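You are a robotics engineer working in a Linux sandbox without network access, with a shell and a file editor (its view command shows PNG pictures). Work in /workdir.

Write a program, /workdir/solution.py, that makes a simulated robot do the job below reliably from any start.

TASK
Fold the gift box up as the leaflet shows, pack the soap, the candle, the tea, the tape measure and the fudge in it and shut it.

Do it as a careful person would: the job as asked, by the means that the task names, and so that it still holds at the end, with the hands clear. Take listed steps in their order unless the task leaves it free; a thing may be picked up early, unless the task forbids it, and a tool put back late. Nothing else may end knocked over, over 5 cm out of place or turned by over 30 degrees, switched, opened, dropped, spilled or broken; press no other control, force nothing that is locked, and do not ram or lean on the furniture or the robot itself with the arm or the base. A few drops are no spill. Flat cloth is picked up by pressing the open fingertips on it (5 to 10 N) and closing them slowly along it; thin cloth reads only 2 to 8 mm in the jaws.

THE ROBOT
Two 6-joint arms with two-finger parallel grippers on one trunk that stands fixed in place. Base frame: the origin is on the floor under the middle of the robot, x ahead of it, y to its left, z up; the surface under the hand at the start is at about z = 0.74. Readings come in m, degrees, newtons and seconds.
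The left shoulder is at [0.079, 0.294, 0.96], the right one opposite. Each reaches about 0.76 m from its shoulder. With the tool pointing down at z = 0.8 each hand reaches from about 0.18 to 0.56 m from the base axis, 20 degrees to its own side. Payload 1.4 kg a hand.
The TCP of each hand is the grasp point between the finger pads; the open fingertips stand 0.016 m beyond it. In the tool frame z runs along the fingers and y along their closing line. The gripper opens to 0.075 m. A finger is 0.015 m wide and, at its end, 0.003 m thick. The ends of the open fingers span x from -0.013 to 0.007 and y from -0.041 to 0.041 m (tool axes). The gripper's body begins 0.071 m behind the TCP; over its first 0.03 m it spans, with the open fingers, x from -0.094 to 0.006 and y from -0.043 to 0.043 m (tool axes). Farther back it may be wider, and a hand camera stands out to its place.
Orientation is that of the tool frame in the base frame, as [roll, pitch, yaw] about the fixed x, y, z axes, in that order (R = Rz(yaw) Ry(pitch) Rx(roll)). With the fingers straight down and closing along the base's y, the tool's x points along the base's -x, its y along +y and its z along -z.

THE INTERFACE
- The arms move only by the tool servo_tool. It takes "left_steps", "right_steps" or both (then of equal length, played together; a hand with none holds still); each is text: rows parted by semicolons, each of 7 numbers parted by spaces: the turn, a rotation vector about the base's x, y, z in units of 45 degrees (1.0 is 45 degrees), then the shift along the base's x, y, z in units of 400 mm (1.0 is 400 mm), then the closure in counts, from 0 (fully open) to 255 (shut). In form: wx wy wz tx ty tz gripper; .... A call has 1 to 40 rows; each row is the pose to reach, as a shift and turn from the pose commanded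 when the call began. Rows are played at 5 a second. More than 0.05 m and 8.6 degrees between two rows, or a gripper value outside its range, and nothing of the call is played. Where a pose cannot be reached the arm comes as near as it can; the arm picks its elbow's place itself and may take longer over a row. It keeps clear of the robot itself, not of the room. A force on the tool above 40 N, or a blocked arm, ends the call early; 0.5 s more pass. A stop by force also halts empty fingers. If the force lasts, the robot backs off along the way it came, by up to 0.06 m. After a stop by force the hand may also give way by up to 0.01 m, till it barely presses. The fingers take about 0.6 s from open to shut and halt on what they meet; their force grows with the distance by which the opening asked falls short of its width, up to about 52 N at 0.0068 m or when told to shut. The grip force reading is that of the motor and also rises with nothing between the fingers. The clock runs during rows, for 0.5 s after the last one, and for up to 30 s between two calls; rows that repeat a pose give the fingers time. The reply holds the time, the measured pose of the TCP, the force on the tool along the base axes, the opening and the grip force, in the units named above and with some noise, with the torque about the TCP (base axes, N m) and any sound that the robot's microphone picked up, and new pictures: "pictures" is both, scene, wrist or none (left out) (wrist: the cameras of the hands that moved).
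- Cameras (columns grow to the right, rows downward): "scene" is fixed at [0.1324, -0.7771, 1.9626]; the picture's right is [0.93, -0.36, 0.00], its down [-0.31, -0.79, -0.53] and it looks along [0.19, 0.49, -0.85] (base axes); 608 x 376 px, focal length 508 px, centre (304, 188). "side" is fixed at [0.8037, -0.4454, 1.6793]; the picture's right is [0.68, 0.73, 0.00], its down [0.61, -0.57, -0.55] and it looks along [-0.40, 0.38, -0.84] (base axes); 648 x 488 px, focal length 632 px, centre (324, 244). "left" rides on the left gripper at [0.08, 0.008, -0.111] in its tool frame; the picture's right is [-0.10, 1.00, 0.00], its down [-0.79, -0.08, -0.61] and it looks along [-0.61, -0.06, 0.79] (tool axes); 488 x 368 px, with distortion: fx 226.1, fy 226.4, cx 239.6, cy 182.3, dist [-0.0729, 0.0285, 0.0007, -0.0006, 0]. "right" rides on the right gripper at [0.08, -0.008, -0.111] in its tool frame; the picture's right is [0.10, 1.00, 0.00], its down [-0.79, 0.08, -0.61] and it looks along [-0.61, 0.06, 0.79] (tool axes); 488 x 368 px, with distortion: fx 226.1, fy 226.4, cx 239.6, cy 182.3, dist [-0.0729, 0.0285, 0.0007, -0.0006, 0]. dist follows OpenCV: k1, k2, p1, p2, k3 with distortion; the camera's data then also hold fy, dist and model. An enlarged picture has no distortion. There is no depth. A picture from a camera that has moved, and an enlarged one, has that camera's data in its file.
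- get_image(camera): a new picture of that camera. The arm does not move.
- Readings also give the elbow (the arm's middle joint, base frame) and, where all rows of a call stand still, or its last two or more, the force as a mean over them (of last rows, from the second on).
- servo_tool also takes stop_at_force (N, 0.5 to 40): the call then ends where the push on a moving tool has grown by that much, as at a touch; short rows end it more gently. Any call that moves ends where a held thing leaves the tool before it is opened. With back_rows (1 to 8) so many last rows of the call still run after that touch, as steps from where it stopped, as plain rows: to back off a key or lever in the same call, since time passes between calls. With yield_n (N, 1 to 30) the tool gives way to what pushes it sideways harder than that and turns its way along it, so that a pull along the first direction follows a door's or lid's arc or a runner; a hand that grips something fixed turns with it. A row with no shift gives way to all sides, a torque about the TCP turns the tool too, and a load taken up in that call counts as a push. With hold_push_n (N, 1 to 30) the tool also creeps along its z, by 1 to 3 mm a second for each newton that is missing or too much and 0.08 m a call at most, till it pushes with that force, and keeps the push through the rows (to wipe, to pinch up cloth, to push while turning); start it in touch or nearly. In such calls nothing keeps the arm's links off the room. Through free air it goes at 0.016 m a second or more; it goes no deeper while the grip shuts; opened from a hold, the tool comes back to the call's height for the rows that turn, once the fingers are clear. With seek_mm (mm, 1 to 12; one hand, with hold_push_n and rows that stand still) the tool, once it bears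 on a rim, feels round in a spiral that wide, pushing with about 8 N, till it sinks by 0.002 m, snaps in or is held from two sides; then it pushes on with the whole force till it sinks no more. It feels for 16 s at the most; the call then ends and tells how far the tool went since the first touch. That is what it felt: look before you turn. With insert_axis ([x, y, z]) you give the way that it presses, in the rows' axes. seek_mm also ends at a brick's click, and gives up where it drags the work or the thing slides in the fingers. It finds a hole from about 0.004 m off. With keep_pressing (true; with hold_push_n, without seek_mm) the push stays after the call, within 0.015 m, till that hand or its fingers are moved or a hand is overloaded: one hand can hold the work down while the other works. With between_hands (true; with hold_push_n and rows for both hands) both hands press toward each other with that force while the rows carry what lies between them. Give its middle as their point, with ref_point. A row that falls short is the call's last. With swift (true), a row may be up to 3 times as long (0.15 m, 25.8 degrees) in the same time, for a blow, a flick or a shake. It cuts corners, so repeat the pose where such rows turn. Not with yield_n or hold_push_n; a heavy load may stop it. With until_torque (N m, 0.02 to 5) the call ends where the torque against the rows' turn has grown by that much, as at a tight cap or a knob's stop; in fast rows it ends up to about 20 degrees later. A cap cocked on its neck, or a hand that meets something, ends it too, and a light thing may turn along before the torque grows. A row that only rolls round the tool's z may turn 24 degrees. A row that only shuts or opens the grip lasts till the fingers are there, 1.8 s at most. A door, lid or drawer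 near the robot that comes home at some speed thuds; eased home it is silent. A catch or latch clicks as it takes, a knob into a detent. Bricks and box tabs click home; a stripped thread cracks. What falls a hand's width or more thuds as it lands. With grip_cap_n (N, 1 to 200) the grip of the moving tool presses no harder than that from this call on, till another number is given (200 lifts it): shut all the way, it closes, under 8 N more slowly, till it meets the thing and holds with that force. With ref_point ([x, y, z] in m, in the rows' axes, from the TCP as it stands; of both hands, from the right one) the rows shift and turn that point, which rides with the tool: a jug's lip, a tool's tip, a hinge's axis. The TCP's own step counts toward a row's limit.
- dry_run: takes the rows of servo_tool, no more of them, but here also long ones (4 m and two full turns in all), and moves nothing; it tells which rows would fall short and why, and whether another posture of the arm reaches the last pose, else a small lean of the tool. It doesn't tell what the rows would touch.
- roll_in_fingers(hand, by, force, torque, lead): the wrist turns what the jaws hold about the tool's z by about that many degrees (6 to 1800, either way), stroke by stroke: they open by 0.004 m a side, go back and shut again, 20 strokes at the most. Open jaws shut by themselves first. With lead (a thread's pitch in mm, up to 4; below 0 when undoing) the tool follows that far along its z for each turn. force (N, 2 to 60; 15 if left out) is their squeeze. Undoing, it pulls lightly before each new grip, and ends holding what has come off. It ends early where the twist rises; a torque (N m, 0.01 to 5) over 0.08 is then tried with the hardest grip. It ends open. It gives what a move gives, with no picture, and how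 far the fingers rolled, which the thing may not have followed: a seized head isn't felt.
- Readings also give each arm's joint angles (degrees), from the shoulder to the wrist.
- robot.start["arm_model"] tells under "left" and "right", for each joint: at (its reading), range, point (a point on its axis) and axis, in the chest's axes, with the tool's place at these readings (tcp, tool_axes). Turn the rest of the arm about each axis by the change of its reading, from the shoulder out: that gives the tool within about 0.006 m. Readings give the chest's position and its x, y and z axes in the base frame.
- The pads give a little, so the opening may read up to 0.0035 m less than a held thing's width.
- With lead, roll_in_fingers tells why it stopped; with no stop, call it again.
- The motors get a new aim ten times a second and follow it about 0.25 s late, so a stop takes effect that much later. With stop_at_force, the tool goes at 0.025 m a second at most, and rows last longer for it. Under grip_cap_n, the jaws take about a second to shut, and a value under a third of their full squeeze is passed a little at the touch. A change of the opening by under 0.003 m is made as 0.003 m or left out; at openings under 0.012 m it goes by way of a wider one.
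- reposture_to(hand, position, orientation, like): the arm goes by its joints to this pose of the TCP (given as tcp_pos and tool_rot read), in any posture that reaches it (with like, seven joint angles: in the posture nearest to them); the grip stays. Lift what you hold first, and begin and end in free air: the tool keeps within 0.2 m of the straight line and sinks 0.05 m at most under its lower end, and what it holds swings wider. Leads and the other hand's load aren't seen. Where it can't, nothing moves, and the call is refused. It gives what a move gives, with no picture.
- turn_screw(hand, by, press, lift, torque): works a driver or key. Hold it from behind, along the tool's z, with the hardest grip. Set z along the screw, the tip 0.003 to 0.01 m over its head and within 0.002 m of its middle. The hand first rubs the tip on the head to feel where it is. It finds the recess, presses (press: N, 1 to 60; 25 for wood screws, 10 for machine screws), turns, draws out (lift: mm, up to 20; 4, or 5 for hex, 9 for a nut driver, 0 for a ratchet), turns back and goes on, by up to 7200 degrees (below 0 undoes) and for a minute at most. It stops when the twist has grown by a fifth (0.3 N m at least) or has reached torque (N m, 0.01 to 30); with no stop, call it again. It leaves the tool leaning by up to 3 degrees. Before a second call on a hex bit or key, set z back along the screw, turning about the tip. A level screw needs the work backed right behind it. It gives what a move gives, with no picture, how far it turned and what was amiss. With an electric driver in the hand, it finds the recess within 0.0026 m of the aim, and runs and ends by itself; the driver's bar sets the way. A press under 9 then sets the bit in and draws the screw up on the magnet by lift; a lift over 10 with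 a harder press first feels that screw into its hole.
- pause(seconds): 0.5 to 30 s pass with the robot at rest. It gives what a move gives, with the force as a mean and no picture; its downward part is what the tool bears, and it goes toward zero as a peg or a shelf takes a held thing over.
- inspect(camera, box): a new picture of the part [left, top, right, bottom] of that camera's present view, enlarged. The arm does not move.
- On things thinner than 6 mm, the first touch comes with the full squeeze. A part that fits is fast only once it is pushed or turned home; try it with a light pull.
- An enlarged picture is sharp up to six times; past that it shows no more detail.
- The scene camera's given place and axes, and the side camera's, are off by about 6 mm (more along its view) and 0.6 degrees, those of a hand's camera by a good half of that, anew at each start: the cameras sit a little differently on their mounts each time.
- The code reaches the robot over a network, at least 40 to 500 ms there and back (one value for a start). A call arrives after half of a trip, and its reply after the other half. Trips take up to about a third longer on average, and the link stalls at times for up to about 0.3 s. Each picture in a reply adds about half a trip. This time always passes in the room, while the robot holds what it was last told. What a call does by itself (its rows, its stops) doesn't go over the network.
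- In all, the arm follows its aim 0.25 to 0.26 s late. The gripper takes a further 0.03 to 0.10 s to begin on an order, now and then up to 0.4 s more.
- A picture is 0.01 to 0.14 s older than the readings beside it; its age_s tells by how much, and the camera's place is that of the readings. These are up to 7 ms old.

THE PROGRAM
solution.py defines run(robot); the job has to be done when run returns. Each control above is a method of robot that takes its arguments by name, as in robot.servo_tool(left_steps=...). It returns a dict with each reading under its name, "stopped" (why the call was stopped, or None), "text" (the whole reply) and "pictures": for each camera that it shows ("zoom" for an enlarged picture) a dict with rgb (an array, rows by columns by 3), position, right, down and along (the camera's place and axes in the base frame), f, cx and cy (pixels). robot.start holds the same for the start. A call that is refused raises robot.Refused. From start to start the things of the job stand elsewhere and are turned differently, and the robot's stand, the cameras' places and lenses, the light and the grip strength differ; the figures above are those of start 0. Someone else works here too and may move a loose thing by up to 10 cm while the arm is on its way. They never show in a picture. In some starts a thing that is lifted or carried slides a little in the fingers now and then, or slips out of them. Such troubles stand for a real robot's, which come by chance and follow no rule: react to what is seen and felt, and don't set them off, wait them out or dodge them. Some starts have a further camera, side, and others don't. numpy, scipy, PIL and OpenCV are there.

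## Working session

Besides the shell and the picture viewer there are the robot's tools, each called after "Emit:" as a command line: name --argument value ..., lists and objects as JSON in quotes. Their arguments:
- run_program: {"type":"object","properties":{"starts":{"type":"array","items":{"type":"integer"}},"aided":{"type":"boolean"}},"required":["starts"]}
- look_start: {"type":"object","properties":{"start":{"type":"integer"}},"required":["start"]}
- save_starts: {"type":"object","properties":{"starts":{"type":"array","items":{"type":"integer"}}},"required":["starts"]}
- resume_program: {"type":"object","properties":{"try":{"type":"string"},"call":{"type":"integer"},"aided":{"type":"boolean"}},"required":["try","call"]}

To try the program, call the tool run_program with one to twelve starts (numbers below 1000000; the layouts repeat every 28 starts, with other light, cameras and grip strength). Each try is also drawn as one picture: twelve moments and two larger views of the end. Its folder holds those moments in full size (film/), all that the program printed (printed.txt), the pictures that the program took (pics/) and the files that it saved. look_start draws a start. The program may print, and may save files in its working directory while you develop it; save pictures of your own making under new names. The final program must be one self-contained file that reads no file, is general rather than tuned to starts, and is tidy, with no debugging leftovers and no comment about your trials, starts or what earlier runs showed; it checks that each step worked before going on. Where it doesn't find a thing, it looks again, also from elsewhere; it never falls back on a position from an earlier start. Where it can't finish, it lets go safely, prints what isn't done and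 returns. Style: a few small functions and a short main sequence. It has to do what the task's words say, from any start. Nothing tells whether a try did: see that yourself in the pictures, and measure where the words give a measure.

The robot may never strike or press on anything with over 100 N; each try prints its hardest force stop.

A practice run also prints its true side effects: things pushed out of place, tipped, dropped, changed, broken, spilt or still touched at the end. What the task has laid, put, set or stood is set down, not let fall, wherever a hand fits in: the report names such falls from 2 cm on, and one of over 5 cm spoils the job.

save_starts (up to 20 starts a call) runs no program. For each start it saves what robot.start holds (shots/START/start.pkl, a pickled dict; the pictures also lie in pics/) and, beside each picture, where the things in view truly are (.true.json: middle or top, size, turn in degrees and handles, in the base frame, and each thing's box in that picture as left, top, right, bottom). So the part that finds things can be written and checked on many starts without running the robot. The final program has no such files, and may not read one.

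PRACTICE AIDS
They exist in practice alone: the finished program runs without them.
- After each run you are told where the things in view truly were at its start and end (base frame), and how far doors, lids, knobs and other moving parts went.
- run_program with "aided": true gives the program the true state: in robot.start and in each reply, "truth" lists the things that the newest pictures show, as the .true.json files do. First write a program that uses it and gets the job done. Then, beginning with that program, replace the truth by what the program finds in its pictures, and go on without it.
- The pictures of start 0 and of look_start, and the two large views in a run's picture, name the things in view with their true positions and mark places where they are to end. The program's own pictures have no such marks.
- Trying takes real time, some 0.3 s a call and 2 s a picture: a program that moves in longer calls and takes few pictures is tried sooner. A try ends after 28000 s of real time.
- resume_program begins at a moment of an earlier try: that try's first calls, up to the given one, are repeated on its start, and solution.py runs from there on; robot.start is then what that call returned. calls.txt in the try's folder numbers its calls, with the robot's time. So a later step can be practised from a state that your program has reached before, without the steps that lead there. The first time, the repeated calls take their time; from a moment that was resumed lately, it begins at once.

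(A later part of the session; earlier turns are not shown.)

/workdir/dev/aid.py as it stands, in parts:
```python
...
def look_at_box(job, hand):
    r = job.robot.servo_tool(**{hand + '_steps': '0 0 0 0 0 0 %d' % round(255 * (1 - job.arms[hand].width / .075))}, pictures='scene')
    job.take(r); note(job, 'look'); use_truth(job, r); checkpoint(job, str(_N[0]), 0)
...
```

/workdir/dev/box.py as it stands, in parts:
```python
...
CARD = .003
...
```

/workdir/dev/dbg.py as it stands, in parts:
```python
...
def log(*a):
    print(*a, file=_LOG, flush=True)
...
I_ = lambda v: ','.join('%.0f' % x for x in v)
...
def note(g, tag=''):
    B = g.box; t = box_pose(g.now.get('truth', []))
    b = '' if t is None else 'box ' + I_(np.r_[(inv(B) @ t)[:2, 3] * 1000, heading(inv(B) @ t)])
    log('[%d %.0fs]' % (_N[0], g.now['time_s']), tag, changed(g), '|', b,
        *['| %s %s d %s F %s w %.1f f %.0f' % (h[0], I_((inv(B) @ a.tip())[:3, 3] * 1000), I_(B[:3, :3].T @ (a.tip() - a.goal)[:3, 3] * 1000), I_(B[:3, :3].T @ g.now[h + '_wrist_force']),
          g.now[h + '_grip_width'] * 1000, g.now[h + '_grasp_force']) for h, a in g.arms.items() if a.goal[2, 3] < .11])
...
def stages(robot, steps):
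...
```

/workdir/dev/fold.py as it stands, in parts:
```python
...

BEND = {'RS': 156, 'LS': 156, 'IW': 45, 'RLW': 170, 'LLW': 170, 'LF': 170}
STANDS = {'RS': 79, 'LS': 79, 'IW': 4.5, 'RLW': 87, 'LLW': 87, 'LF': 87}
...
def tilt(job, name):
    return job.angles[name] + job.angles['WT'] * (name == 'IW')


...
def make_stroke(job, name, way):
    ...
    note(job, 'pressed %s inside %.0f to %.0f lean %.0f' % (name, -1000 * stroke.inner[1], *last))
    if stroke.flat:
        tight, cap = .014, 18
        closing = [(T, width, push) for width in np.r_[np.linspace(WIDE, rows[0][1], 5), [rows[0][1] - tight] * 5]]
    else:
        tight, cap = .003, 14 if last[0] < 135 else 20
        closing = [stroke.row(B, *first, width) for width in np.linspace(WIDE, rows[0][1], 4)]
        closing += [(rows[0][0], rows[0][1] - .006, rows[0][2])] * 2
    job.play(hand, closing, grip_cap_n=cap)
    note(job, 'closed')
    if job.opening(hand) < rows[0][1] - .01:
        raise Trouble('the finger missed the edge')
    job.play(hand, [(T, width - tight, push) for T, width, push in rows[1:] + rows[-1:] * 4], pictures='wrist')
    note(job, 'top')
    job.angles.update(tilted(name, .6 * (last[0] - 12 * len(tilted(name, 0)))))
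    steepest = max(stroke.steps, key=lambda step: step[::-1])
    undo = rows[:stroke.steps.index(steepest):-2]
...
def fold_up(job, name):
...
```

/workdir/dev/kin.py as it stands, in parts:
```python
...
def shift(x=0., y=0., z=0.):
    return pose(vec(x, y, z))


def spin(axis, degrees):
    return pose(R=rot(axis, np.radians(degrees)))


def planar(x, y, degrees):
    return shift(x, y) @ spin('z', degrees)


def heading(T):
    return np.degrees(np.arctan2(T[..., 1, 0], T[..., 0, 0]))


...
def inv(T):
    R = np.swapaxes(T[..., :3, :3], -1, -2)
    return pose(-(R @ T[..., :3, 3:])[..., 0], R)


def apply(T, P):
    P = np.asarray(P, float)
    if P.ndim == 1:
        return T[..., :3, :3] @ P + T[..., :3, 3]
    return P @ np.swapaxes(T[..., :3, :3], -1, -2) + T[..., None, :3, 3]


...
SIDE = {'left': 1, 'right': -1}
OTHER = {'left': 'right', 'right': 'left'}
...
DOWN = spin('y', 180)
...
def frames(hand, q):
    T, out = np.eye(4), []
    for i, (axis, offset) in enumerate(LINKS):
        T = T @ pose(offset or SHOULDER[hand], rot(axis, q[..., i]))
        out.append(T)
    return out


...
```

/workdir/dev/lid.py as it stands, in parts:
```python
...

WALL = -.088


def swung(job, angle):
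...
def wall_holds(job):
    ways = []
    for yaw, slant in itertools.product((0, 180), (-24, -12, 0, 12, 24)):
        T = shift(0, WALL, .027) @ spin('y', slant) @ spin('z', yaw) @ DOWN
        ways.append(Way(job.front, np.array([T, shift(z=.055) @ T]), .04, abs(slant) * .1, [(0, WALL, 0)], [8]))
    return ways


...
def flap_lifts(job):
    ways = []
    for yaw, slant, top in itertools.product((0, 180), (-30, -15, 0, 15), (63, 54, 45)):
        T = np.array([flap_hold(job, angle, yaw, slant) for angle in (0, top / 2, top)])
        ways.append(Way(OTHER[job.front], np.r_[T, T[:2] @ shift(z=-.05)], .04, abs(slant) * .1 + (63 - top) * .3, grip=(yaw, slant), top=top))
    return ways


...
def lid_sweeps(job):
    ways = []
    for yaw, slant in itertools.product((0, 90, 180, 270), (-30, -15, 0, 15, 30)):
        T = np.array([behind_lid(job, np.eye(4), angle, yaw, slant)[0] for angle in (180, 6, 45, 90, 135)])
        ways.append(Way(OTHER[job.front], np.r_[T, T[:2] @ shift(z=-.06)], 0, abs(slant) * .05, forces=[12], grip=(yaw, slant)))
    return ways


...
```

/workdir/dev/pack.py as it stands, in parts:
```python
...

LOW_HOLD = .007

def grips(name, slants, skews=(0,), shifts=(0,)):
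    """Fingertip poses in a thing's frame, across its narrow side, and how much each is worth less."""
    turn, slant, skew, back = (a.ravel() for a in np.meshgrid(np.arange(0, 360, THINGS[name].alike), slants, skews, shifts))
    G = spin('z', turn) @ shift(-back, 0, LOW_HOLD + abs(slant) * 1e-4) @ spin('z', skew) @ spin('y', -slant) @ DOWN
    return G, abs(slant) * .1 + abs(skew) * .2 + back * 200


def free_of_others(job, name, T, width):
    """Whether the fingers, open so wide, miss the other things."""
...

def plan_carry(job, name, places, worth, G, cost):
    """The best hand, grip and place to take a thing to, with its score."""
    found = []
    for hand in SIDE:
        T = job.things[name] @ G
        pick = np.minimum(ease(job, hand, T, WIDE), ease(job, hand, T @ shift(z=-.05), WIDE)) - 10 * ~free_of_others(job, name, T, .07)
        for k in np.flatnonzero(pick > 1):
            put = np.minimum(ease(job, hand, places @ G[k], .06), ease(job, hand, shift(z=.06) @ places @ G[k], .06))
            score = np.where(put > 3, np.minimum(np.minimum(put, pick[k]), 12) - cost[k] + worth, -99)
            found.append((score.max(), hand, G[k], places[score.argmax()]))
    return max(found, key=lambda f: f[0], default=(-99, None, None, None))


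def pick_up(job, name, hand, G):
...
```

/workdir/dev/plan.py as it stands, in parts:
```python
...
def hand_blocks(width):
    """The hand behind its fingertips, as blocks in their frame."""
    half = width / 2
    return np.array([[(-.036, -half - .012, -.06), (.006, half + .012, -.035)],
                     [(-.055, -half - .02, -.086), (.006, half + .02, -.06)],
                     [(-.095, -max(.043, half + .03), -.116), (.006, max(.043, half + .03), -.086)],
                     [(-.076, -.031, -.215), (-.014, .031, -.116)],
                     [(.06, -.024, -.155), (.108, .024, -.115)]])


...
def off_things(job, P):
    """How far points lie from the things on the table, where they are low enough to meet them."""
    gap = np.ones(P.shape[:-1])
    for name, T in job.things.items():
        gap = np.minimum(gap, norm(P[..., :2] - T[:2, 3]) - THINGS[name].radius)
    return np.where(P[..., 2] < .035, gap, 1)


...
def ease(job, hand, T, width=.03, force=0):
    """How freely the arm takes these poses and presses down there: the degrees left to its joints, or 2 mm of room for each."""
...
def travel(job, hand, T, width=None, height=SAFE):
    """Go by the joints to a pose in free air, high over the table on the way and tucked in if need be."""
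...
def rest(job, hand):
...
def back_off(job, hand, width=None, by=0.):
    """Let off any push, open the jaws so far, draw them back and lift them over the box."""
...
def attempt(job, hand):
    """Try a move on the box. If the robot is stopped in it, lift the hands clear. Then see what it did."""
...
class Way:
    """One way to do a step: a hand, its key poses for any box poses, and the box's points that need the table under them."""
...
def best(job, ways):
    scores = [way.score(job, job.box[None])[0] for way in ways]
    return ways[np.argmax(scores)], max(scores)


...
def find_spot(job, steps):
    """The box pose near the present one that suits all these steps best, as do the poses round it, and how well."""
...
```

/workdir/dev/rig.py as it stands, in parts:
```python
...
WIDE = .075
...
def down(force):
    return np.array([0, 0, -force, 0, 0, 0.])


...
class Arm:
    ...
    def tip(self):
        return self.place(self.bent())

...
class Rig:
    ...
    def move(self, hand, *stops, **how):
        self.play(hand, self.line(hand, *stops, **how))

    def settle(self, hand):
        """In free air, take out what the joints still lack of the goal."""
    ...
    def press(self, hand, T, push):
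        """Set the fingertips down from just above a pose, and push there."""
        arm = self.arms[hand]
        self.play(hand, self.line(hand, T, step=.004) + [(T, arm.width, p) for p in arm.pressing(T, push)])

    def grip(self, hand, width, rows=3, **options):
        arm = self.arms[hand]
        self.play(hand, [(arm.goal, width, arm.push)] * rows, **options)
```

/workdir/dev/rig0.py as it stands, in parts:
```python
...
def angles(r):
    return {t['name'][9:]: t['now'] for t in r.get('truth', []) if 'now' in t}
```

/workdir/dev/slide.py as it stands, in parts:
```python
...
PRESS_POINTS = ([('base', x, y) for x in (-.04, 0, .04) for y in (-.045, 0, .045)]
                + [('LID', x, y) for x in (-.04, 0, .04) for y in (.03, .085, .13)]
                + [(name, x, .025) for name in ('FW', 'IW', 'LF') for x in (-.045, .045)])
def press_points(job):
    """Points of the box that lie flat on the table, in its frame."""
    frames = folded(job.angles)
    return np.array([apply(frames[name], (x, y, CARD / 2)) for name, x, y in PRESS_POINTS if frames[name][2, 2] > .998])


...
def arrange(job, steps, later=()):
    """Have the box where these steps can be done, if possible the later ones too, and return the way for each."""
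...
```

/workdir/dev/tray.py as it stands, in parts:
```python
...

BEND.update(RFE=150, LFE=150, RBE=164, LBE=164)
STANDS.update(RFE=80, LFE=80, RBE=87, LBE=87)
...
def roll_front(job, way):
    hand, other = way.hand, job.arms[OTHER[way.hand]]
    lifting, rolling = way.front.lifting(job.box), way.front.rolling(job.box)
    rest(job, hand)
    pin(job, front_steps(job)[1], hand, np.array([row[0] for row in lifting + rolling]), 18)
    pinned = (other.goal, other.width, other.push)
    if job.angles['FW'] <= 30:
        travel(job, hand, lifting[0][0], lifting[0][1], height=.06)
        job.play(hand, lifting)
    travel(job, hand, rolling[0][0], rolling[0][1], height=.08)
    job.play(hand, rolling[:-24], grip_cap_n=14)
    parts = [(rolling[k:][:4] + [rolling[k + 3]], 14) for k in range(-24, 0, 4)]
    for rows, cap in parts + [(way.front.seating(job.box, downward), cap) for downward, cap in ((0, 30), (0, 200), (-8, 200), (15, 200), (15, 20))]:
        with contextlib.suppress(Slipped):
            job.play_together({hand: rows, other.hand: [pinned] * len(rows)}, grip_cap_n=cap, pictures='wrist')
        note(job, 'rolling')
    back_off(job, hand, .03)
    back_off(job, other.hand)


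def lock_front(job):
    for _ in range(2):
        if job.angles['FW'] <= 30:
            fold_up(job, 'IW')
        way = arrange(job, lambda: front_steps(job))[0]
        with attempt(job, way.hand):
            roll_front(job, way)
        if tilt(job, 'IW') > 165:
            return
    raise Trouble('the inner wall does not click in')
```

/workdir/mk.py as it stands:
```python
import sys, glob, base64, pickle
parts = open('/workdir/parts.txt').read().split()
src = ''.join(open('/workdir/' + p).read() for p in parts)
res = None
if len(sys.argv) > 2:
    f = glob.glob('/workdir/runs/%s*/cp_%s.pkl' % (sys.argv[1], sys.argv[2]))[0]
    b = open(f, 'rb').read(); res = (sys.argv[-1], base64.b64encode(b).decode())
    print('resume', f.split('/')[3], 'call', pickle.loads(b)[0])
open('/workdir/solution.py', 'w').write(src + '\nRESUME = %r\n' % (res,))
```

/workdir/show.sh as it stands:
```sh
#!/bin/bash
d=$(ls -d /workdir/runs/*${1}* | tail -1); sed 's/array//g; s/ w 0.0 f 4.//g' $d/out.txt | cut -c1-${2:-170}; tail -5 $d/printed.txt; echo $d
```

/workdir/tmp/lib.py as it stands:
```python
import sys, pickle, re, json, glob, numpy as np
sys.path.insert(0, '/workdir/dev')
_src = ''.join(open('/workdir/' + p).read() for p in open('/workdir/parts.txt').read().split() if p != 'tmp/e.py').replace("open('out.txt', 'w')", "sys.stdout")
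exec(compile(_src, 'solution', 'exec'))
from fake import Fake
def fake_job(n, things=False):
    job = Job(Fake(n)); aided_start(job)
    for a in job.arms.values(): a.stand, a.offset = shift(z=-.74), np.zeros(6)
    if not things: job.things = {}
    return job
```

```bash
cd /workdir; cat > tmp/lay.py <<'E'
import numpy as np, itertools
from scipy.optimize import minimize
I={'soap':(70,45,6),'tea':(66,48,1),'candle':(54,54,27),'tape':(50,48,12),'fudge':(72,36,1)}
N=list(I)
def gap(a,b):  # rounded rects: x,y,hx,hy,r
    d=np.abs(a[:2]-b[:2])-(a[2:4]-a[4])-(b[2:4]-b[4])
    return np.hypot(*np.maximum(d,0))+min(d.max(),0)-a[4]-b[4]
def margins(x,turn,order):
    R=[np.array([x[2*i],x[2*i+1],*((I[n][0]/2,I[n][1]/2)[::-1 if turn[i] else 1]),I[n][2]]) for i,n in enumerate(N)]
    m=[]
    for i,j in itertools.combinations(range(5),2): m.append(gap(R[i],R[j]))
    for i in range(5):
        a=R[i]; m+= [1.6*(76-a[0]-a[2]),1.6*(76+a[0]-a[2]),1.6*(79-a[1]-a[3]),1.6*(77+a[1]-a[3])]
        k=0 if turn[i] else 1
        for s in (1,-1):
            f=a.copy(); f[k]+=s*(a[2+k]+4); f[2+k]=4; f[3-k]=11; f[4]=0
            m+=[gap(f,R[j])+2 for j in range(5) if order[j]<order[i]]
            wall=85 if k==0 else (84 if s>0 else 83)
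            m.append(wall-s*a[k]-a[2+k]-13+6)
    return np.array(m)
rng=np.random.default_rng(0); out=[]
import time; t=time.time()
while time.time()-t<150:
    turn=rng.integers(0,2,5); order=rng.permutation(5); x=rng.uniform(-50,50,10)
    r=minimize(lambda z:-z[-1],np.r_[x,-20],constraints={'type':'ineq','fun':lambda z:margins(z[:10],turn,order)-z[-1]},method='SLSQP',options={'maxiter':40})
    out.append((margins(r.x[:10],turn,order).min(),turn,order,r.x[:10]))
out.sort(key=lambda o:-o[0]); print(len(out))
for o in out[:10]: print(round(o[0],1),[(N[i],*o[3][2*i:2*i+2].round().astype(int).tolist(),90*int(o[1][i])) for i in np.argsort(o[2])])
E
python3 tmp/lay.py
```

```text
3947
6.2 [('tea', -46, -40, 90), ('fudge', -54, 36, 90), ('soap', 49, 35, 90), ('candle', 11, -42, 0), ('tape', -4, 27, 0)]
6.2 [('tea', -18, 42, 90), ('soap', -49, -36, 90), ('fudge', 54, -28, 90), ('tape', 5, -43, 0), ('candle', 45, 48, 90)]
6.0 [('tape', 48, -8, 90), ('soap', -49, 40, 90), ('tea', 13, 47, 0), ('fudge', -54, -37, 90), ('candle', -3, -43, 0)]
5.8 [('fudge', 54, -37, 90), ('soap', 45, 40, 90), ('candle', -45, -10, 90), ('tea', -16, 47, 0), ('tape', 5, -46, 0)]
5.8 [('tape', 48, 3, 90), ('fudge', 36, -52, 0), ('tea', -39, -46, 0), ('candle', 6, 48, 90), ('soap', -50, 19, 90)]
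5.5 [('tape', 6, -2, 0), ('tea', -48, 43, 90), ('fudge', 54, -38, 90), ('candle', 45, 45, 90), ('soap', -50, -38, 90)]
5.5 [('tea', 48, 39, 90), ('candle', -46, 44, 0), ('soap', 50, -35, 90), ('fudge', -54, -24, 90), ('tape', -6, -4, 0)]
5.5 [('tea', -45, -35, 90), ('fudge', 29, -52, 0), ('candle', -45, 30, 90), ('soap', 22, 49, 0), ('tape', 23, -4, 90)]
5.5 [('fudge', -54, -38, 90), ('soap', 50, 41, 90), ('candle', -5, 44, 0), ('tea', 48, -41, 90), ('tape', -6, -19, 0)]
5.5 [('soap', 28, -48, 0), ('fudge', -17, 54, 0), ('candle', -46, -47, 90), ('tape', -11, 5, 90), ('tea', 48, 21, 90)]
```

```bash
cd /workdir; sed -i 's/1.6\*(76-a\[0\]-a\[2\]),1.6\*(76+a\[0\]-a\[2\]),1.6\*(79-a\[1\]-a\[3\]),1.6\*(77+a\[1\]-a\[3\])/1.6*(77-a[0]-a[2]),1.6*(77+a[0]-a[2]),1.2*(84-a[1]-a[3]),1.6*(77+a[1]-a[3])/; s/time.time()-t<150/time.time()-t<100/' tmp/lay.py; (python3 tmp/lay.py > tmp/lay1.txt &) ; sed 's/default_rng(0)/default_rng(1)/' tmp/lay.py > tmp/lay2.py; python3 tmp/lay2.py; sleep 2; cat tmp/lay1.txt; ls runs/028_start8/pics | head -40
```

```text
2317
6.6 [('tape', 48, 3, 0), ('candle', 7, 51, 90), ('fudge', 36, -51, 0), ('tea', -40, -45, 0), ('soap', -49, 20, 90)]
6.3 [('candle', -8, 1, 90), ('soap', 49, 44, 90), ('tape', -48, -48, 90), ('tea', 48, -40, 90), ('fudge', -37, 53, 0)]
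6.1 [('fudge', 54, -32, 90), ('tape', -48, -46, 0), ('soap', -49, 44, 90), ('candle', 3, -10, 0), ('tea', 40, 47, 0)]
5.5 [('candle', 45, 52, 90), ('soap', 21, -48, 0), ('tape', 5, 5, 90), ('fudge', -54, -28, 90), ('tea', -48, 46, 90)]
5.5 [('soap', -26, -39, 90), ('fudge', 55, 39, 90), ('candle', 34, -39, 0), ('tea', -49, 35, 90), ('tape', 6, 32, 0)]
5.5 [('candle', -47, 45, 0), ('tape', -5, -2, 90), ('tea', 49, 46, 90), ('soap', 49, -39, 90), ('fudge', -38, -53, 0)]
5.4 [('candle', 4, 8, 0), ('soap', -50, 44, 90), ('tea', -39, -47, 0), ('fudge', 55, 43, 90), ('tape', 49, -35, 0)]
5.4 [('soap', -50, 30, 90), ('candle', 47, 4, 0), ('fudge', 37, -53, 0), ('tea', -41, -43, 0), ('tape', 3, 48, 0)]
5.4 [('fudge', -38, -53, 0), ('candle', -47, 4, 0), ('tea', 42, -35, 90), ('soap', 50, 42, 90), ('tape', -3, 48, 0)]
5.2 [('tape', 18, 27, 90), ('soap', 50, -39, 90), ('tea', -49, 41, 90), ('fudge', -55, -37, 90), ('candle', -5, -44, 0)]
2340
6.4 [('tape', 48, 4, 90), ('fudge', 37, -52, 0), ('tea', -38, -46, 0), ('candle', 7, 52, 90), ('soap', -49, 20, 90)]
6.2 [('tea', -21, 46, 90), ('soap', -49, -36, 90), ('fudge', 54, -37, 90), ('tape', 4, -46, 0), ('candle', 44, 52, 90)]
6.2 [('tea', -47, -38, 90), ('fudge', -54, 38, 90), ('soap', 49, 34, 90), ('candle', 11, -42, 0), ('tape', -5, 27, 0)]
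6.0 [('tape', 48, -8, 90), ('soap', -49, 43, 90), ('tea', 12, 47, 0), ('fudge', -54, -36, 90), ('candle', -3, -43, 0)]
5.8 [('soap', -49, -30, 90), ('tape', 5, 8, 0), ('candle', -46, 44, 0), ('tea', 40, -46, 0), ('fudge', 54, 43, 90)]
5.8 [('fudge', 54, -33, 90), ('soap', 45, 44, 90), ('candle', -45, -10, 90), ('tea', -16, 47, 0), ('tape', 5, -46, 0)]
5.7 [('tea', 40, -46, 0), ('soap', 38, 44, 0), ('candle', -45, 52, 90), ('fudge', -36, -52, 0), ('tape', -21, -4, 90)]
5.5 [('tape', -48, 54, 90), ('soap', 50, 44, 90), ('candle', -5, 10, 0), ('fudge', 45, -35, 90), ('tea', -35, -46, 0)]
5.5 [('candle', 11, -47, 90), ('fudge', 38, 6, 0), ('tea', -41, 35, 90), ('soap', -50, -39, 90), ('tape', 31, 54, 90)]
5.5 [('tea', -48, 45, 90), ('tape', 6, 7, 0), ('fudge', 54, 43, 90), ('candle', -44, -44, 90), ('soap', 39, -48, 0)]
000_left.json
000_left.png
000_right.json
000_right.png
000_scene.json
000_scene.png
000_side.json
000_side.png
010_right.json
010_right.png
010_scene.json
010_scene.png
022_right.json
022_right.png
022_scene.json
022_scene.png
036_left.json
036_left.png
036_scene.json
036_scene.png
049_left.json
049_left.png
049_scene.json
049_scene.png
062_left.json
062_left.png
062_scene.json
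062_scene.png
075_right.json
075_right.png
075_scene.json
075_scene.png
086_right.json
086_right.png
086_scene.json
086_scene.png
097_right.json
097_right.png
097_scene.json
097_scene.png
```

```bash
cd /workdir; python3 - <<'E'
import cv2, numpy as np
fs=['runs/028_start8/pics/%s.png'%f for f in ('010_right','022_right','036_left','049_left','062_left','075_right')]
ims=[cv2.imread(f) for f in fs]
cv2.imwrite('tmp/m.png', np.vstack([np.hstack(ims[:3]),np.hstack(ims[3:])]))
E
cat dev/model0.py; cat tmp/cal2.py
```

```text
import cv2
from scipy.ndimage import map_coordinates
HALF = [(0, -196), (32, -196), (33, -199), (64, -199), (65, -196), (81, -196), (84.5, -144), (88, -142), (88, -99), (90, -99), (90, -150), (124, -150), (134, -130), (134, -90), (135.6, -90),
        (135.6, 90), (134, 90), (134, 125), (124, 146), (90, 146), (90, 143), (83, 143), (83, 147), (96, 152), (110, 168), (122, 192), (122, 292), (83, 308), (83, 315), (78, 315), (66, 354), (0, 354)]
OUTLINE = np.array(HALF + [(-x, y) for x, y in HALF[-2:0:-1]], float) / 1000


def cam_pose(p):
    return pose(p['position'], np.array([p['right'], p['down'], p['along']], float).T)


def project(p, C, P):
    X = (np.asarray(P) - C[:3, 3]) @ C[:3, :3]
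    x, y = X[..., 0] / X[..., 2], X[..., 1] / X[..., 2]
    if 'dist' in p:
        k1, k2, p1, p2, k3 = p['dist']
        r = np.minimum(x * x + y * y, 3)
        x, y = x * k + 2 * p1 * x * y + p2 * (r + 2 * x * x), y * k + p1 * (r + 2 * y * y) + 2 * p2 * x * y
    return np.stack([p['cx'] + p['f'] * x, p['cy'] + p.get('fy', p['f']) * y], -1)


def tealness(rgb):
    f = cv2.GaussianBlur(rgb.astype(np.float32), (0, 0), .7)
    return (f[..., 1] - f[..., 0]) / (f[..., 1] + f[..., 0] + 8)


def outline_points(step=.004):
    P, N = [], []
    for a, b in zip(OUTLINE, np.roll(OUTLINE, -1, 0)):
        L = np.linalg.norm(b - a)
        if L < .012: continue
        n = int(L / step)
        for t in np.linspace(.003 / L, 1 - .003 / L, n):
            P.append(np.r_[a + t * (b - a), 0]); N.append(np.r_[(b - a)[1] / L, -(b - a)[0] / L, 0])
    return np.array(P), np.array(N)


def twist(x):
    return pose(x[:3], turn(x[3:]))


def fit_flat(p, B, C=None, reaches=(35, 25, 15, 8, 4, 3, 3)):
    P0, N = outline_points()
    P0, N = apply(B, P0), N @ B[:3, :3].T
    f = cv2.GaussianBlur(p['rgb'].astype(np.float32), (0, 0), .7)
    te = tealness(p['rgb']); lin = f[..., 1] - f[..., 0]; red = f[..., 0]
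    H, W = te.shape
    C0 = cam_pose(p) if C is None else C
    x = np.zeros(6)
    for reach in reaches:
        C = C0 @ twist(x)
        facing = ((C[:3, 3] - P0) * N).sum(1) > 0
        P = P0.copy(); P[:, 2] = np.where(facing, .74, .7425)
        uv = project(p, C, P)
        t = project(p, C, P + .001 * np.cross([0, 0, 1], N)) - uv
        n = np.c_[t[:, 1], -t[:, 0]]; n /= np.linalg.norm(n, axis=1)[:, None]
        n *= np.sign((n * (project(p, C, P + .001 * N) - uv)).sum(1))[:, None]
        s = np.arange(-reach - 3, reach + 3.1, .5)
        Q = uv[:, None] + s[None, :, None] * n[:, None]
        v = map_coordinates(te, [Q[..., 1], Q[..., 0]], order=1, cval=np.nan)
        rr = map_coordinates(red, [Q[..., 1], Q[..., 0]], order=1, cval=np.nan)
        sc = np.where((v[:, :-12] > .12) & (v[:, 12:] < -.08) & (rr[:, 12:] > 60), rr[:, 7:-5] - rr[:, 5:-7], 0) * np.exp(-.5 * (s[6:-6] / reach) ** 2)
        sc = np.nan_to_num(sc)
        k = sc.argmax(1); ok = (sc.max(1) > 3) & ((P - C[:3, 3]) @ C[:3, 2] > .03)
        kk = np.clip(k, 2, sc.shape[1] - 3); ii = np.arange(len(k))
        g5 = np.maximum(np.array([sc[ii, kk + d] for d in range(-2, 3)]) - .5 * sc.max(1), 0)
        a, b, c = sc[ii, kk - 2], sc[ii, kk], sc[ii, kk + 2]
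        tgt = uv + (s[6:-6][kk] + np.clip(.5 * (a - c) / np.minimum(a - 2 * b + c, -1e-6), -.5, .5))[:, None] * n
        for it in range(4):
            res = lambda x: ((project(p, C0 @ twist(x), P[ok]) - tgt[ok]) * n[ok]).sum(1)
            r = res(x); J = np.array([(res(x + 1e-5 * e) - r) / 1e-5 for e in np.eye(6)]).T
            w = 1 / (1 + (r / max(.7, reach / 5)) ** 2)
            pr = np.diag([1 / .03 ** 2] * 3 + [1 / .1 ** 2] * 3) * max(1, reach ** 2 / 4)
            A = J.T @ (J * w[:, None]) + pr
            x = x - np.linalg.solve(A, J.T @ (w * r) + pr @ x)
    return C0 @ twist(x), np.median(abs(r)), int((abs(r) < 1).sum()), np.linalg.inv(A)
import sys,pickle
for f in ('kin','rig0','model0'): exec(open(f'dev/{f}.py').read())
from scipy.optimize import least_squares
PLAY=np.radians([.15,.06,0,.05,.11,.15]); SAG=np.radians([0,.06,.05,.7,1.0,0])
d=[x for x in pickle.load(open(f'tmp/cal_005_start8.pkl','rb')) if x[7]<.4]
M={}
for h in SIDE:
    M[h]=np.mean([inv(x[5])@x[4] for x in d if x[0]==h],0); M[h][:3,:3]=Rot.from_matrix(M[h][:3,:3]).as_matrix()
W=[np.linalg.cholesky(np.linalg.inv(x[6]*.3+np.diag([.0003**2]*3+[.001**2]*3))).T for x in d]
tq=[gravity_torque(x[0],x[1]) for x in d]
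def err(x):
    E=[]
    for (h,q,qc,C,*_),t in zip(d,tq):
        k=6 if h=='left' else 18
        E_=inv(C)@pose((0,0,.96))@twist(x[:6])@pose((0,0,-.96))@fk(h,q+x[k:k+6]+PLAY*np.sign(q-qc)+SAG*t)@M[h]@twist(x[k+6:k+12]); E.append(np.r_[E_[:3,3],rotvec(E_[:3,:3])])
    return np.array(E)
prior=np.r_[[.02]*6,([.05]*6+[.004]*3+[.008]*3)*2]
sol=least_squares(lambda y:np.r_[np.concatenate([w@e for w,e in zip(W,err(y))]),y/prior],np.zeros(30),x_scale=prior)
print(sol.cost,err(sol.x).std(0)); print(sol.x.round(5).tolist()); print(M)
for h,k in(('left',6),('right',18)): print((M[h]@twist(sol.x[k+6:k+12])).round(4))
```

View /workdir/tmp/m.png

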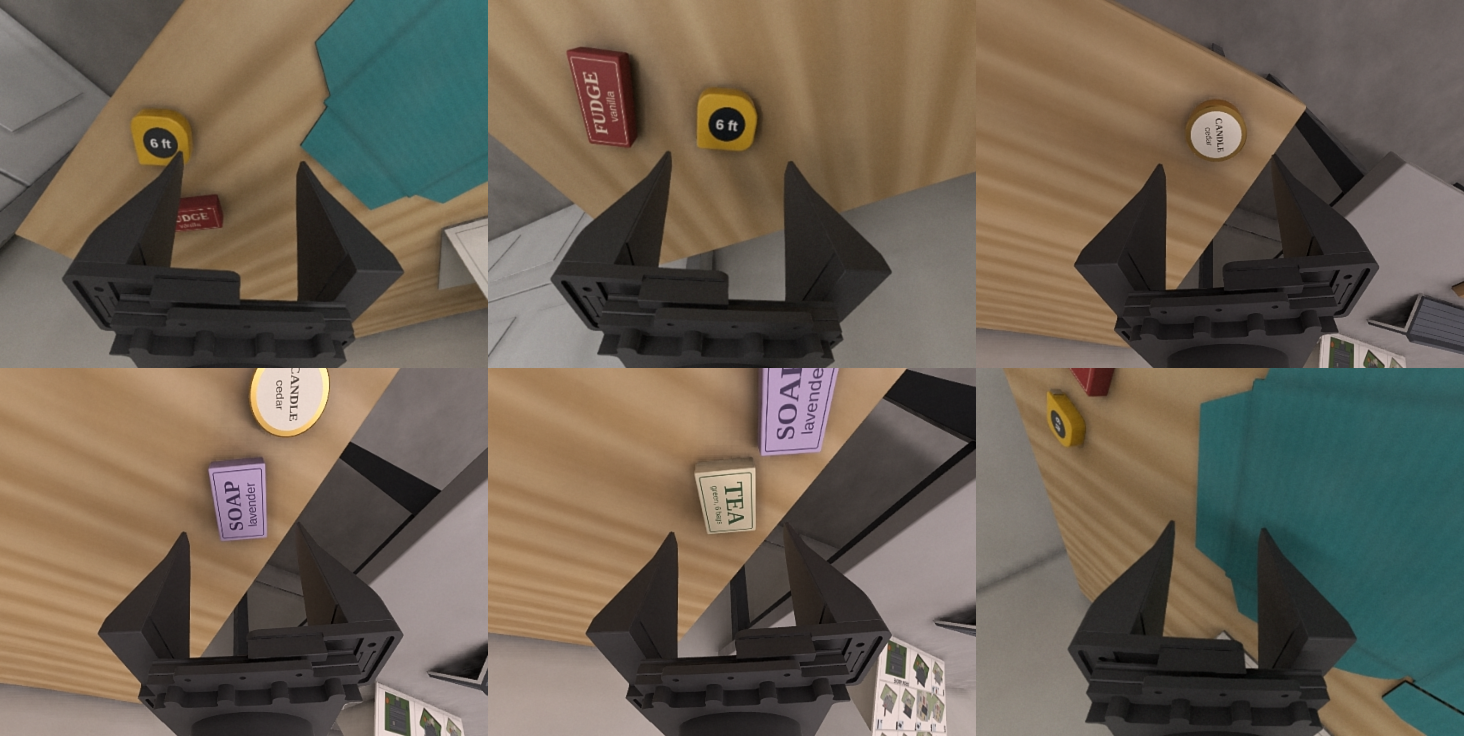

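```bash
cd /workdir; cat > dev/things.py <<'E'


# ---------------------------------------------------------------- the things to pack


class Thing:
    """Size, turn of symmetry, grip force, and the place in the box: x, y, turn and the hand's lean off the wall."""

    def __init__(self, length, width, alike, squeeze, slot):
        self.length, self.width, self.alike, self.squeeze, self.slot = length, width, alike, squeeze, slot
        self.radius = np.hypot(length, width) / 2


THINGS = {'tape measure': Thing(.05, .048, 90, 14, (.048, .003, 0, 0)),
          'candle': Thing(.054, .054, 15, 14, (.007, .051, 90, 0)),
          'fudge': Thing(.072, .036, 180, 6, (.036, -.051, 0, -7)),
          'tea': Thing(.066, .048, 180, 10, (-.04, -.045, 0, -7)),
          'soap': Thing(.07, .045, 180, 12, (-.049, .02, 90, 7))}
E
python3 - <<'E'
s=open('/workdir/dev/pack.py').read()
s=s.replace("LOW_HOLD = .007","LOW_HOLD = .008")
s+='''

def outline(name, T):
    thing = THINGS[name]
    if thing.alike == 15:
        return T[:3, 3] + apply(spin('z', np.arange(0, 360, 45)), (thing.width / 2, 0, 0))
    return apply(T, [(x * thing.length / 2, y * thing.width / 2, 0) for x, y in ((1, 1), (-1, 1), (-1, -1), (1, -1))])


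def packed(job, name):
    """Whether a thing lies in the box, clear of where the lid's wings and flap go."""
    P = outline(name, inv(job.box) @ job.things[name])
    return (abs(P[:, 0]) < .0775).all() and (abs(P[:, 1] - .005) < .083).all()


def placings(job, name):
    """The ways to put a thing in its slot, held so that it can also be picked up."""
    x, y, turn, lean = THINGS[name].slot
    slot = shift(x, y, CARD) @ spin('z', turn) @ shift(z=.001 * (lean != 0) + LOW_HOLD) @ spin('x', lean) @ shift(z=-LOW_HOLD)
    ways = []
    for hand, slant in itertools.product(SIDE, (-8, 0, 8, 16, 24)):
        G, cost = grips(name, [slant])
        pick = picking(job, name, hand, G)
        for flip in (0, 180) * int(pick.max() > 3):
            T = slot @ spin('z', flip) @ G[0]
            ways.append(Way(hand, np.array([T, shift(z=.07) @ T]), .06, cost[0] + max(0, 10 - pick.max()), grip=G[pick.argmax()]))
    return ways


def pack(job, name):
    way, = arrange(job, lambda: [placings(job, name)])
    hand, thing = way.hand, THINGS[name]
    rest(job, OTHER[hand])
    travel(job, hand, job.things[name] @ way.grip @ shift(z=-.08), WIDE)
    look_at_box(job, hand)
    if pick_up(job, name, hand, way.grip):
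        along = (inv(job.arms[hand].goal) @ job.arms[hand].tip())[0, 3]
        T = way.poses(job.box)[0] @ shift(x=along)
        job.move(hand, shift(z=.03) @ job.arms[hand].goal, shift(z=.07) @ job.arms[hand].goal, step=.015)
        travel(job, hand, shift(z=.07) @ T, height=.075)
        job.move(hand, shift(z=.026) @ T, step=.012)
        job.settle(hand); note(job, 'above')
        job.move(hand, T, step=.006, hold=1); note(job, 'down')
    job.grip(hand, thing.width + .006, 4, grip_cap_n=200)
    job.move(hand, job.arms[hand].goal @ shift(z=-.025), shift(z=.07) @ job.arms[hand].goal, step=.012)
    rest(job, hand)
    look_at_box(job, hand)
    T = inv(job.box) @ job.things[name]; log('placed', name, I_(T[:2, 3] * 1000), '%.0f' % heading(T), 'slot', thing.slot, packed(job, name))


def pack_all(job):
    for name in THINGS:
        pack(job, name)
'''
s=s.replace('''def plan_carry(''','''def picking(job, name, hand, G):
    T = job.things[name] @ G
    return np.minimum(ease(job, hand, T, WIDE), ease(job, hand, T @ shift(z=-.05), WIDE)) - 10 * ~free_of_others(job, name, T, .07)


def plan_carry(''')
s=s.replace('''        T = job.things[name] @ G
        pick = np.minimum(ease(job, hand, T, WIDE), ease(job, hand, T @ shift(z=-.05), WIDE)) - 10 * ~free_of_others(job, name, T, .07)
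''','''        pick = picking(job, name, hand, G)
''')
open('/workdir/dev/pack.py','w').write(s)

s=open('/workdir/dev/tray.py').read()
s=s.replace("((0, 30), (0, 200), (-8, 200), (15, 200), (15, 20))","((0, 30), (0, 200), (10, 200), (10, 20))")
s=s.replace("grip_cap_n=cap, pictures='wrist')","grip_cap_n=cap)")
s=s.replace("RBE=164, LBE=164","RBE=162, LBE=162")
s=s.replace('''def lock_front(job):''','''def wall_presses(job):
    ways = []
    for hand, yaw, slant in itertools.product(SIDE, (90, 270), (-10, 0, 10)):
        T = shift(0, WALL + .001, .052) @ spin('y', slant) @ spin('z', yaw) @ DOWN
        ways.append(Way(hand, np.array([T, shift(z=.03) @ T]), 0, abs(slant) * .2, [(0, WALL, 0)], [22]))
    return ways


def seat_front(job, way):
    T, above = way.poses(job.box)
    rest(job, OTHER[way.hand])
    travel(job, way.hand, above, 0, height=.08)
    job.move(way.hand, shift(z=.012) @ T, step=.01)
    job.settle(way.hand)
    job.press(way.hand, T, down(26)); note(job, 'seated')
    back_off(job, way.hand)


def lock_front(job):''')
s=s.replace('''        if tilt(job, 'IW') > 165:
            return
''','''        if tilt(job, 'IW') > 155:
            way, = arrange(job, lambda: [wall_presses(job)])
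            with attempt(job, way.hand):
                seat_front(job, way)
        if tilt(job, 'IW') > 172:
            return
''')
s=s.replace("BEND.update(","WALL = -.088\nBEND.update(")
open('/workdir/dev/tray.py','w').write(s)
s=open('/workdir/dev/lid.py').read()
s=s.replace("WALL = -.088\n\n","")
open('/workdir/dev/lid.py','w').write(s)
s=open('/workdir/dev/plan.py').read()
s=s.replace("(-.036, -half - .012, -.06), (.006, half + .012, -.035)","(-.036, -half - .016, -.06), (.006, half + .016, -.035)")
open('/workdir/dev/plan.py','w').write(s)
s=open('/workdir/dev/slide.py').read()
s=s.replace('''    return np.array([apply(frames[name], (x, y, CARD / 2)) for name, x, y in PRESS_POINTS if frames[name][2, 2] > .998])''','''    P = np.array([apply(frames[name], (x, y, CARD / 2)) for name, x, y in PRESS_POINTS if frames[name][2, 2] > .998])
    return P[off_things(job, apply(job.box, P)) > .01]''')
open('/workdir/dev/slide.py','w').write(s)
E
cat > tmp/t.py <<'E'
exec(open('/workdir/tmp/lib.py').read())
job = fake_job(8, True)
job.things={'soap':planar(.402,.567,-150),'candle':planar(.313,.562,29),'tea':planar(.493,.563,31),'tape measure':planar(.47,-.558,-31),'fudge':planar(.391,-.501,57)}
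job.angles.update({k:89 for k in ('FW','WT','IW','RS','LS','RFE','LFE','RBE','LBE')}, LF=92,RLW=94,LLW=94)
job.box = planar(.433,.048,-178)
S=[placings(job,n) for n in THINGS]+[wall_holds(job), flap_lifts(job), lid_sweeps(job)]
print([(len(w), round(best(job,w)[1],1)) for w in S])
for sub in (S[:5],S[5:],S):
    B,s = find_spot(job,sub); print(B[:2,3], heading(B), s)
    b=job.box; job.box=B; print([(best(job,w)[0].hand, round(best(job,w)[1],1)) for w in S]); job.box=b
E
time python3 tmp/t.py
```

```text
[(10, np.float64(18.5)), (10, np.float64(18.4)), (10, np.float64(18.1)), (6, np.float64(18.4)), (10, np.float64(18.4)), (10, np.float64(20.0)), (24, np.float64(14.3)), (20, np.float64(19.2))]
[0.43  0.042] 180.0 12.0
[('right', np.float64(19.2)), ('left', np.float64(18.4)), ('right', np.float64(18.4)), ('left', np.float64(18.4)), ('left', np.float64(18.4)), ('left', np.float64(20.0)), ('right', np.float64(12.0)), ('right', np.float64(19.2))]
[0.4214 0.0414] -172.0 12.0
[('right', np.float64(19.2)), ('left', np.float64(18.4)), ('right', np.float64(18.4)), ('left', np.float64(19.2)), ('left', np.float64(19.2)), ('left', np.float64(20.0)), ('right', np.float64(14.3)), ('right', np.float64(19.2))]
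[0.4214 0.0414] -172.0 12.0
[('right', np.float64(19.2)), ('left', np.float64(18.4)), ('right', np.float64(18.4)), ('left', np.float64(19.2)), ('left', np.float64(19.2)), ('left', np.float64(20.0)), ('right', np.float64(14.3)), ('right', np.float64(19.2))]
real	0m10.538s
user	0m9.532s
sys	0m0.587s
```

```bash
cd /workdir; sed -i "s/, pictures='wrist')/)/" dev/fold.py dev/tray.py; sed -i "s/'RLW': 170, 'LLW': 170/'RLW': 167, 'LLW': 167/" dev/fold.py; cat > tmp/e.py <<'E'
def run(robot):
    F = lambda n: (n, lambda j: fold_up(j, n))
    stages(robot, [('start', aided_start), ('clear', clear_table), F('LS'), F('RS'), ('ears', fold_ears), ('front', lock_front), F('LF'), F('LLW'), F('RLW'), ('pack', pack_all), ('shut', shut_lid)])
E
python3 mk.py 028 clear
```

```text
resume 028_start8 call 49
```

Emit:
resume_program --try "runs/028_start8" --call 49 --aided true

```text
start 8: the program ran to its end; ended at 997 s after 309 calls; force stops 0; side effects: none; picture: runs/064_start8/film.png
truly, at the start (base frame, m): gift box middle [0.424, 0.001, 0.741], turned -173.0 degrees; soap middle [0.319, 0.248, 0.75], turned 177.0 degrees; gift box inside top [0.424, -0.001, 0.743], turned -173.0 degrees; candle middle [0.412, 0.268, 0.75], turned 73.0 degrees; tea middle [0.542, 0.242, 0.75], turned -84.0 degrees; tape measure middle [0.35, -0.38, 0.749], turned 42.0 degrees; fudge middle [0.391, -0.501, 0.75], turned 57.0 degrees; gift box right lid wing middle [0.353, -0.241, 0.741], turned to 0.0 degrees (shut 90.0, open 0.0); gift box right back ear middle [0.329, -0.128, 0.741], turned to 0.0 degrees (shut 90.0, open 0.0); gift box lid middle [0.453, -0.224, 0.741], turned to 0.0 degrees (shut 90.0, open 0.0); gift box back wall middle [0.439, -0.114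, 0.741], turned to -0.0 degrees (shut 90.0, open 0.0); gift box right side middle [0.313, -0.013, 0.741], turned to 0.0 degrees (shut 90.0, open 0.0); gift box lid flap middle [0.467, -0.33, 0.741], turned to 0.0 degrees (shut 90.0, open 0.0); gift box left lid wing middle [0.554, -0.214, 0.741], turned to 0.0 degrees (shut 90.0, open 0.0); gift box left back ear middle [0.549, -0.099, 0.741], turned to 0.0 degrees (shut 90.0, open 0.0); gift box left side middle [0.534, 0.016, 0.741], turned to 0.0 degrees (shut 90.0, open 0.0)
truly, at the end (base frame, m): gift box middle [0.397, 0.052, 0.741], turned 177.0 degrees; soap middle [0.402, 0.567, 0.75], turned -150.0 degrees; gift box inside top [0.397, 0.05, 0.743], turned 177.0 degrees; candle middle [0.313, 0.562, 0.75], turned 29.0 degrees; tea middle [0.493, 0.563, 0.75], turned 31.0 degrees; tape measure middle [0.47, -0.558, 0.749], turned -31.0 degrees; fudge middle [0.391, -0.501, 0.75], turned 57.0 degrees; gift box right front ear middle [0.338, 0.147, 0.771], turned to 82.0 degrees (shut 90.0, open 0.0); gift box inner wall middle [0.404, 0.196, 0.78], turned to 72.9 degrees (shut 90.0, open 0.0); gift box front wall middle [0.402, 0.168, 0.747], turned to 13.7 degrees (shut 90.0, open 0.0); gift box right back ear middle [0.329, -0.033, 0.771], turned to 89.6 degrees (shut 90.0, open 0.0); gift box wall top middle [0.403, 0.195, 0.754], turned to 7.7 degrees (shut 90.0, open 0.0); gift box left back ear middle [0.46, -0.043, 0.772], turned to 80.6 degrees (shut 90.0, open 0.0); gift box left front ear middle [0.469, 0.149, 0.772], turned to 67.2 degrees (shut 90.0, open 0.0); gift box back wall middle [0.392, -0.064, 0.742], turned to 0.3 degrees (shut 90.0, open 0.0); gift box right side middle [0.306,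 0.056, 0.766], turned to 78.3 degrees (shut 90.0, open 0.0)
truly, parts that move: gift box right lid wing turns from 90 (shut) to 0 (open) degrees: 0 at the start, 0 to 0.5 on the way, 0.4 at the end; gift box right back ear turns from 90 (shut) to 0 (open) degrees: 0 at the start, -18.3 to 162.2 on the way, 89.6 at the end; gift box lid turns from 90 (shut) to 0 (open) degrees: 0 at the start, -0.4 to 0.1 on the way, -0.4 at the end; gift box back wall turns from 90 (shut) to 0 (open) degrees: -0 at the start, -0.2 to 2 on the way, 0.3 at the end; gift box right side turns from 90 (shut) to 0 (open) degrees: 0 at the start, 0 to 143.4 on the way, 78.3 at the end; gift box lid flap turns from 90 (shut) to 0 (open) degrees: 0 at the start, 0 to 0.5 on the way, 0.5 at the end; gift box left lid wing turns from 90 (shut) to 0 (open) degrees: 0 at the start, 0 to 0.5 on the way, 0.5 at the end; gift box left back ear turns from 90 (shut) to 0 (open) degrees: 0 at the start, -26 to 154.5 on the way, 80.6 at the end
```

```bash
cd /workdir; ./show.sh "" 130 | grep -v -e pressed -e closed -e rolling | sed 's/ | [lr] .*//' | tail -150
```

```text
spot [0.376 0.041] -172 score 12.0 (here 0.6)
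drag 11/11 by -40,-45 -40,271
[56 147s] look  | box 9,-5,-1
[64 173s] top  | box -1,0,-0
[67 178s] look  | box 0,0,-0
[74 199s] top  | box 0,0,-0
[77 205s] look  | box 2,1,-0
[84 226s] top LS=9.0 | box 1,-0,-0
[87 232s] look  | box 2,1,-0
[94 252s] top LS=19.5 | box 4,1,1
[97 258s] look  | box 7,1,1
[104 279s] top LS=62.9 | box 5,1,1
[107 285s] look LS=30.1 | box 9,2,1
[114 302s] top LS=75.0 | box 10,1,1
[117 308s] look LS=37.2 | box 15,2,1
[124 327s] top LS=127.8 | box 0,0,-0
[127 334s] look LS=67.5 | box 2,-0,-0
[134 352s] top LBE=-16.6 LFE=-16.6 LS=142.4 | box 1,1,-0
[137 359s] look LBE=-2.4 LFE=-2.4 LS=78.9 | box 10,2,1
[144 376s] top LBE=-26.0 LFE=-25.7 LS=147.8 | box 2,1,0
[147 383s] look LBE=-7.7 LFE=-7.6 LS=84.5 | box 11,2,0
CHECKPOINT LS 147
spot [0.421 0.021] -172 score 12.0 (here -99.0)
drag 11/11 by -40,-45 -40,271
[154 417s] look LS=78.7 | box 13,-1,4
[162 443s] top RS=12.4 | box 5,-0,-1
[165 448s] look  | box 4,0,-1
[172 464s] top RS=53.4 | box 0,0,0
[175 469s] look RS=23.9 | box 0,0,0
[182 485s] top RS=63.8 | box 0,0,0
[185 490s] look RS=30.1 | box 0,0,0
[192 506s] top RS=65.7 | box 0,0,0
[195 512s] look RS=32.7 | box 0,0,0
[202 528s] top RS=81.2 | box 0,0,0
[205 533s] look RS=40.3 | box 0,0,0
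[212 551s] top RS=112.5 | box 1,-0,0
[215 557s] look RS=59.0 | box 1,-0,0
[222 575s] top RBE=-2.5 RFE=-2.5 RS=135.7 | box 1,-0,0
[225 581s] look RBE=-1.2 RFE=-1.2 RS=71.7 | box 1,-0,0
[232 599s] top RBE=-18.3 RFE=-18.3 RS=143.4 | box 0,0,0
[235 606s] look RBE=-3.8 RFE=-3.9 RS=80.8 | box -0,-1,0
CHECKPOINT RS 235
spot [0.402 0.04 ] 164 score 12.0 (here -99.0)
drag 11/11 by -40,-45 -40,271
[242 637s] look  | box 1,14,10
[243 642s] pin at [(0, 0.17, 0)]: [2.554 0.053]  | box 0,0,-0
[249 657s] holds RFE  | box 0,0,-0
[250 665s] top RFE=149.5 RS=89.6 | box 0,0,-0
[253 671s] look RFE=82.8 RS=81.0 | box 0,0,-0
[256 680s] holds LFE  | box 0,0,-0
[257 688s] top LFE=147.7 LS=90.5 | box 0,0,-0
[260 694s] look LFE=81.9 LS=84.7 | box 0,0,-0
spot [0.36  0.017] -156 score 12.0 (here -99.0)
drag 11/11 by -40,-45 -40,271
[269 728s] look  | box -19,-12,-10
[270 733s] pin at [(-0.03, -0.17, 0)]: [2.259 0.069]  | box 0,0,-0
[276 748s] holds RBE  | box 0,0,-0
[277 756s] top RBE=162.2 RS=90.1 | box 0,0,-1
[280 763s] look RBE=90.2 RS=81.2 | box 0,0,-1
[283 775s] holds LBE LS=90.5 | box 0,0,0
[284 784s] top LBE=153.1 | box 0,0,0
[287 790s] look LBE=85.9 LS=84.9 | box 0,0,0
[290 799s] holds LBE  | box 0,0,0
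[291 804s] top BW=1.4 FW=-6.2 IW=2.5 LBE=154.5 LS=88.1 WT=2.4 | box 0,0,0
[294 810s] look BW=-0.1 FW=0.0 IW=1.0 LBE=90.4 LS=84.9 WT=-0.5 | box 0,0,0
CHECKPOINT ears 297
spot [0.385 0.042] 180 score 12.0 (here 4.9)
drag 11/11 by -40,-45 -40,271
[303 844s] look LS=80.8 | box 2,4,3
[311 869s] top IW=3.3 LFE=87.3 LS=85.3 RFE=82.1 | box 0,0,1
[314 874s] look LFE=82.0 WT=1.9 | box -3,2,1
[315 879s] pin at [(0, 0.035, 0)]: [5.264 0.06 ]  | box 0,0,0
[336 938s] look LBE=79.3 LFE=67.2 LS=67.6 | box 1,-8,-1
[337 943s] pin at [(0, 0.035, 0)]: [5.264 0.066] RS=78.5 | box 0,0,0
[358 996s] look LBE=80.6 RFE=82.0 | box -13,-7,-6
TROUBLE the inner wall does not click in
[358 996s]   | box 0,0,-0
/workdir/runs/064_start8
```

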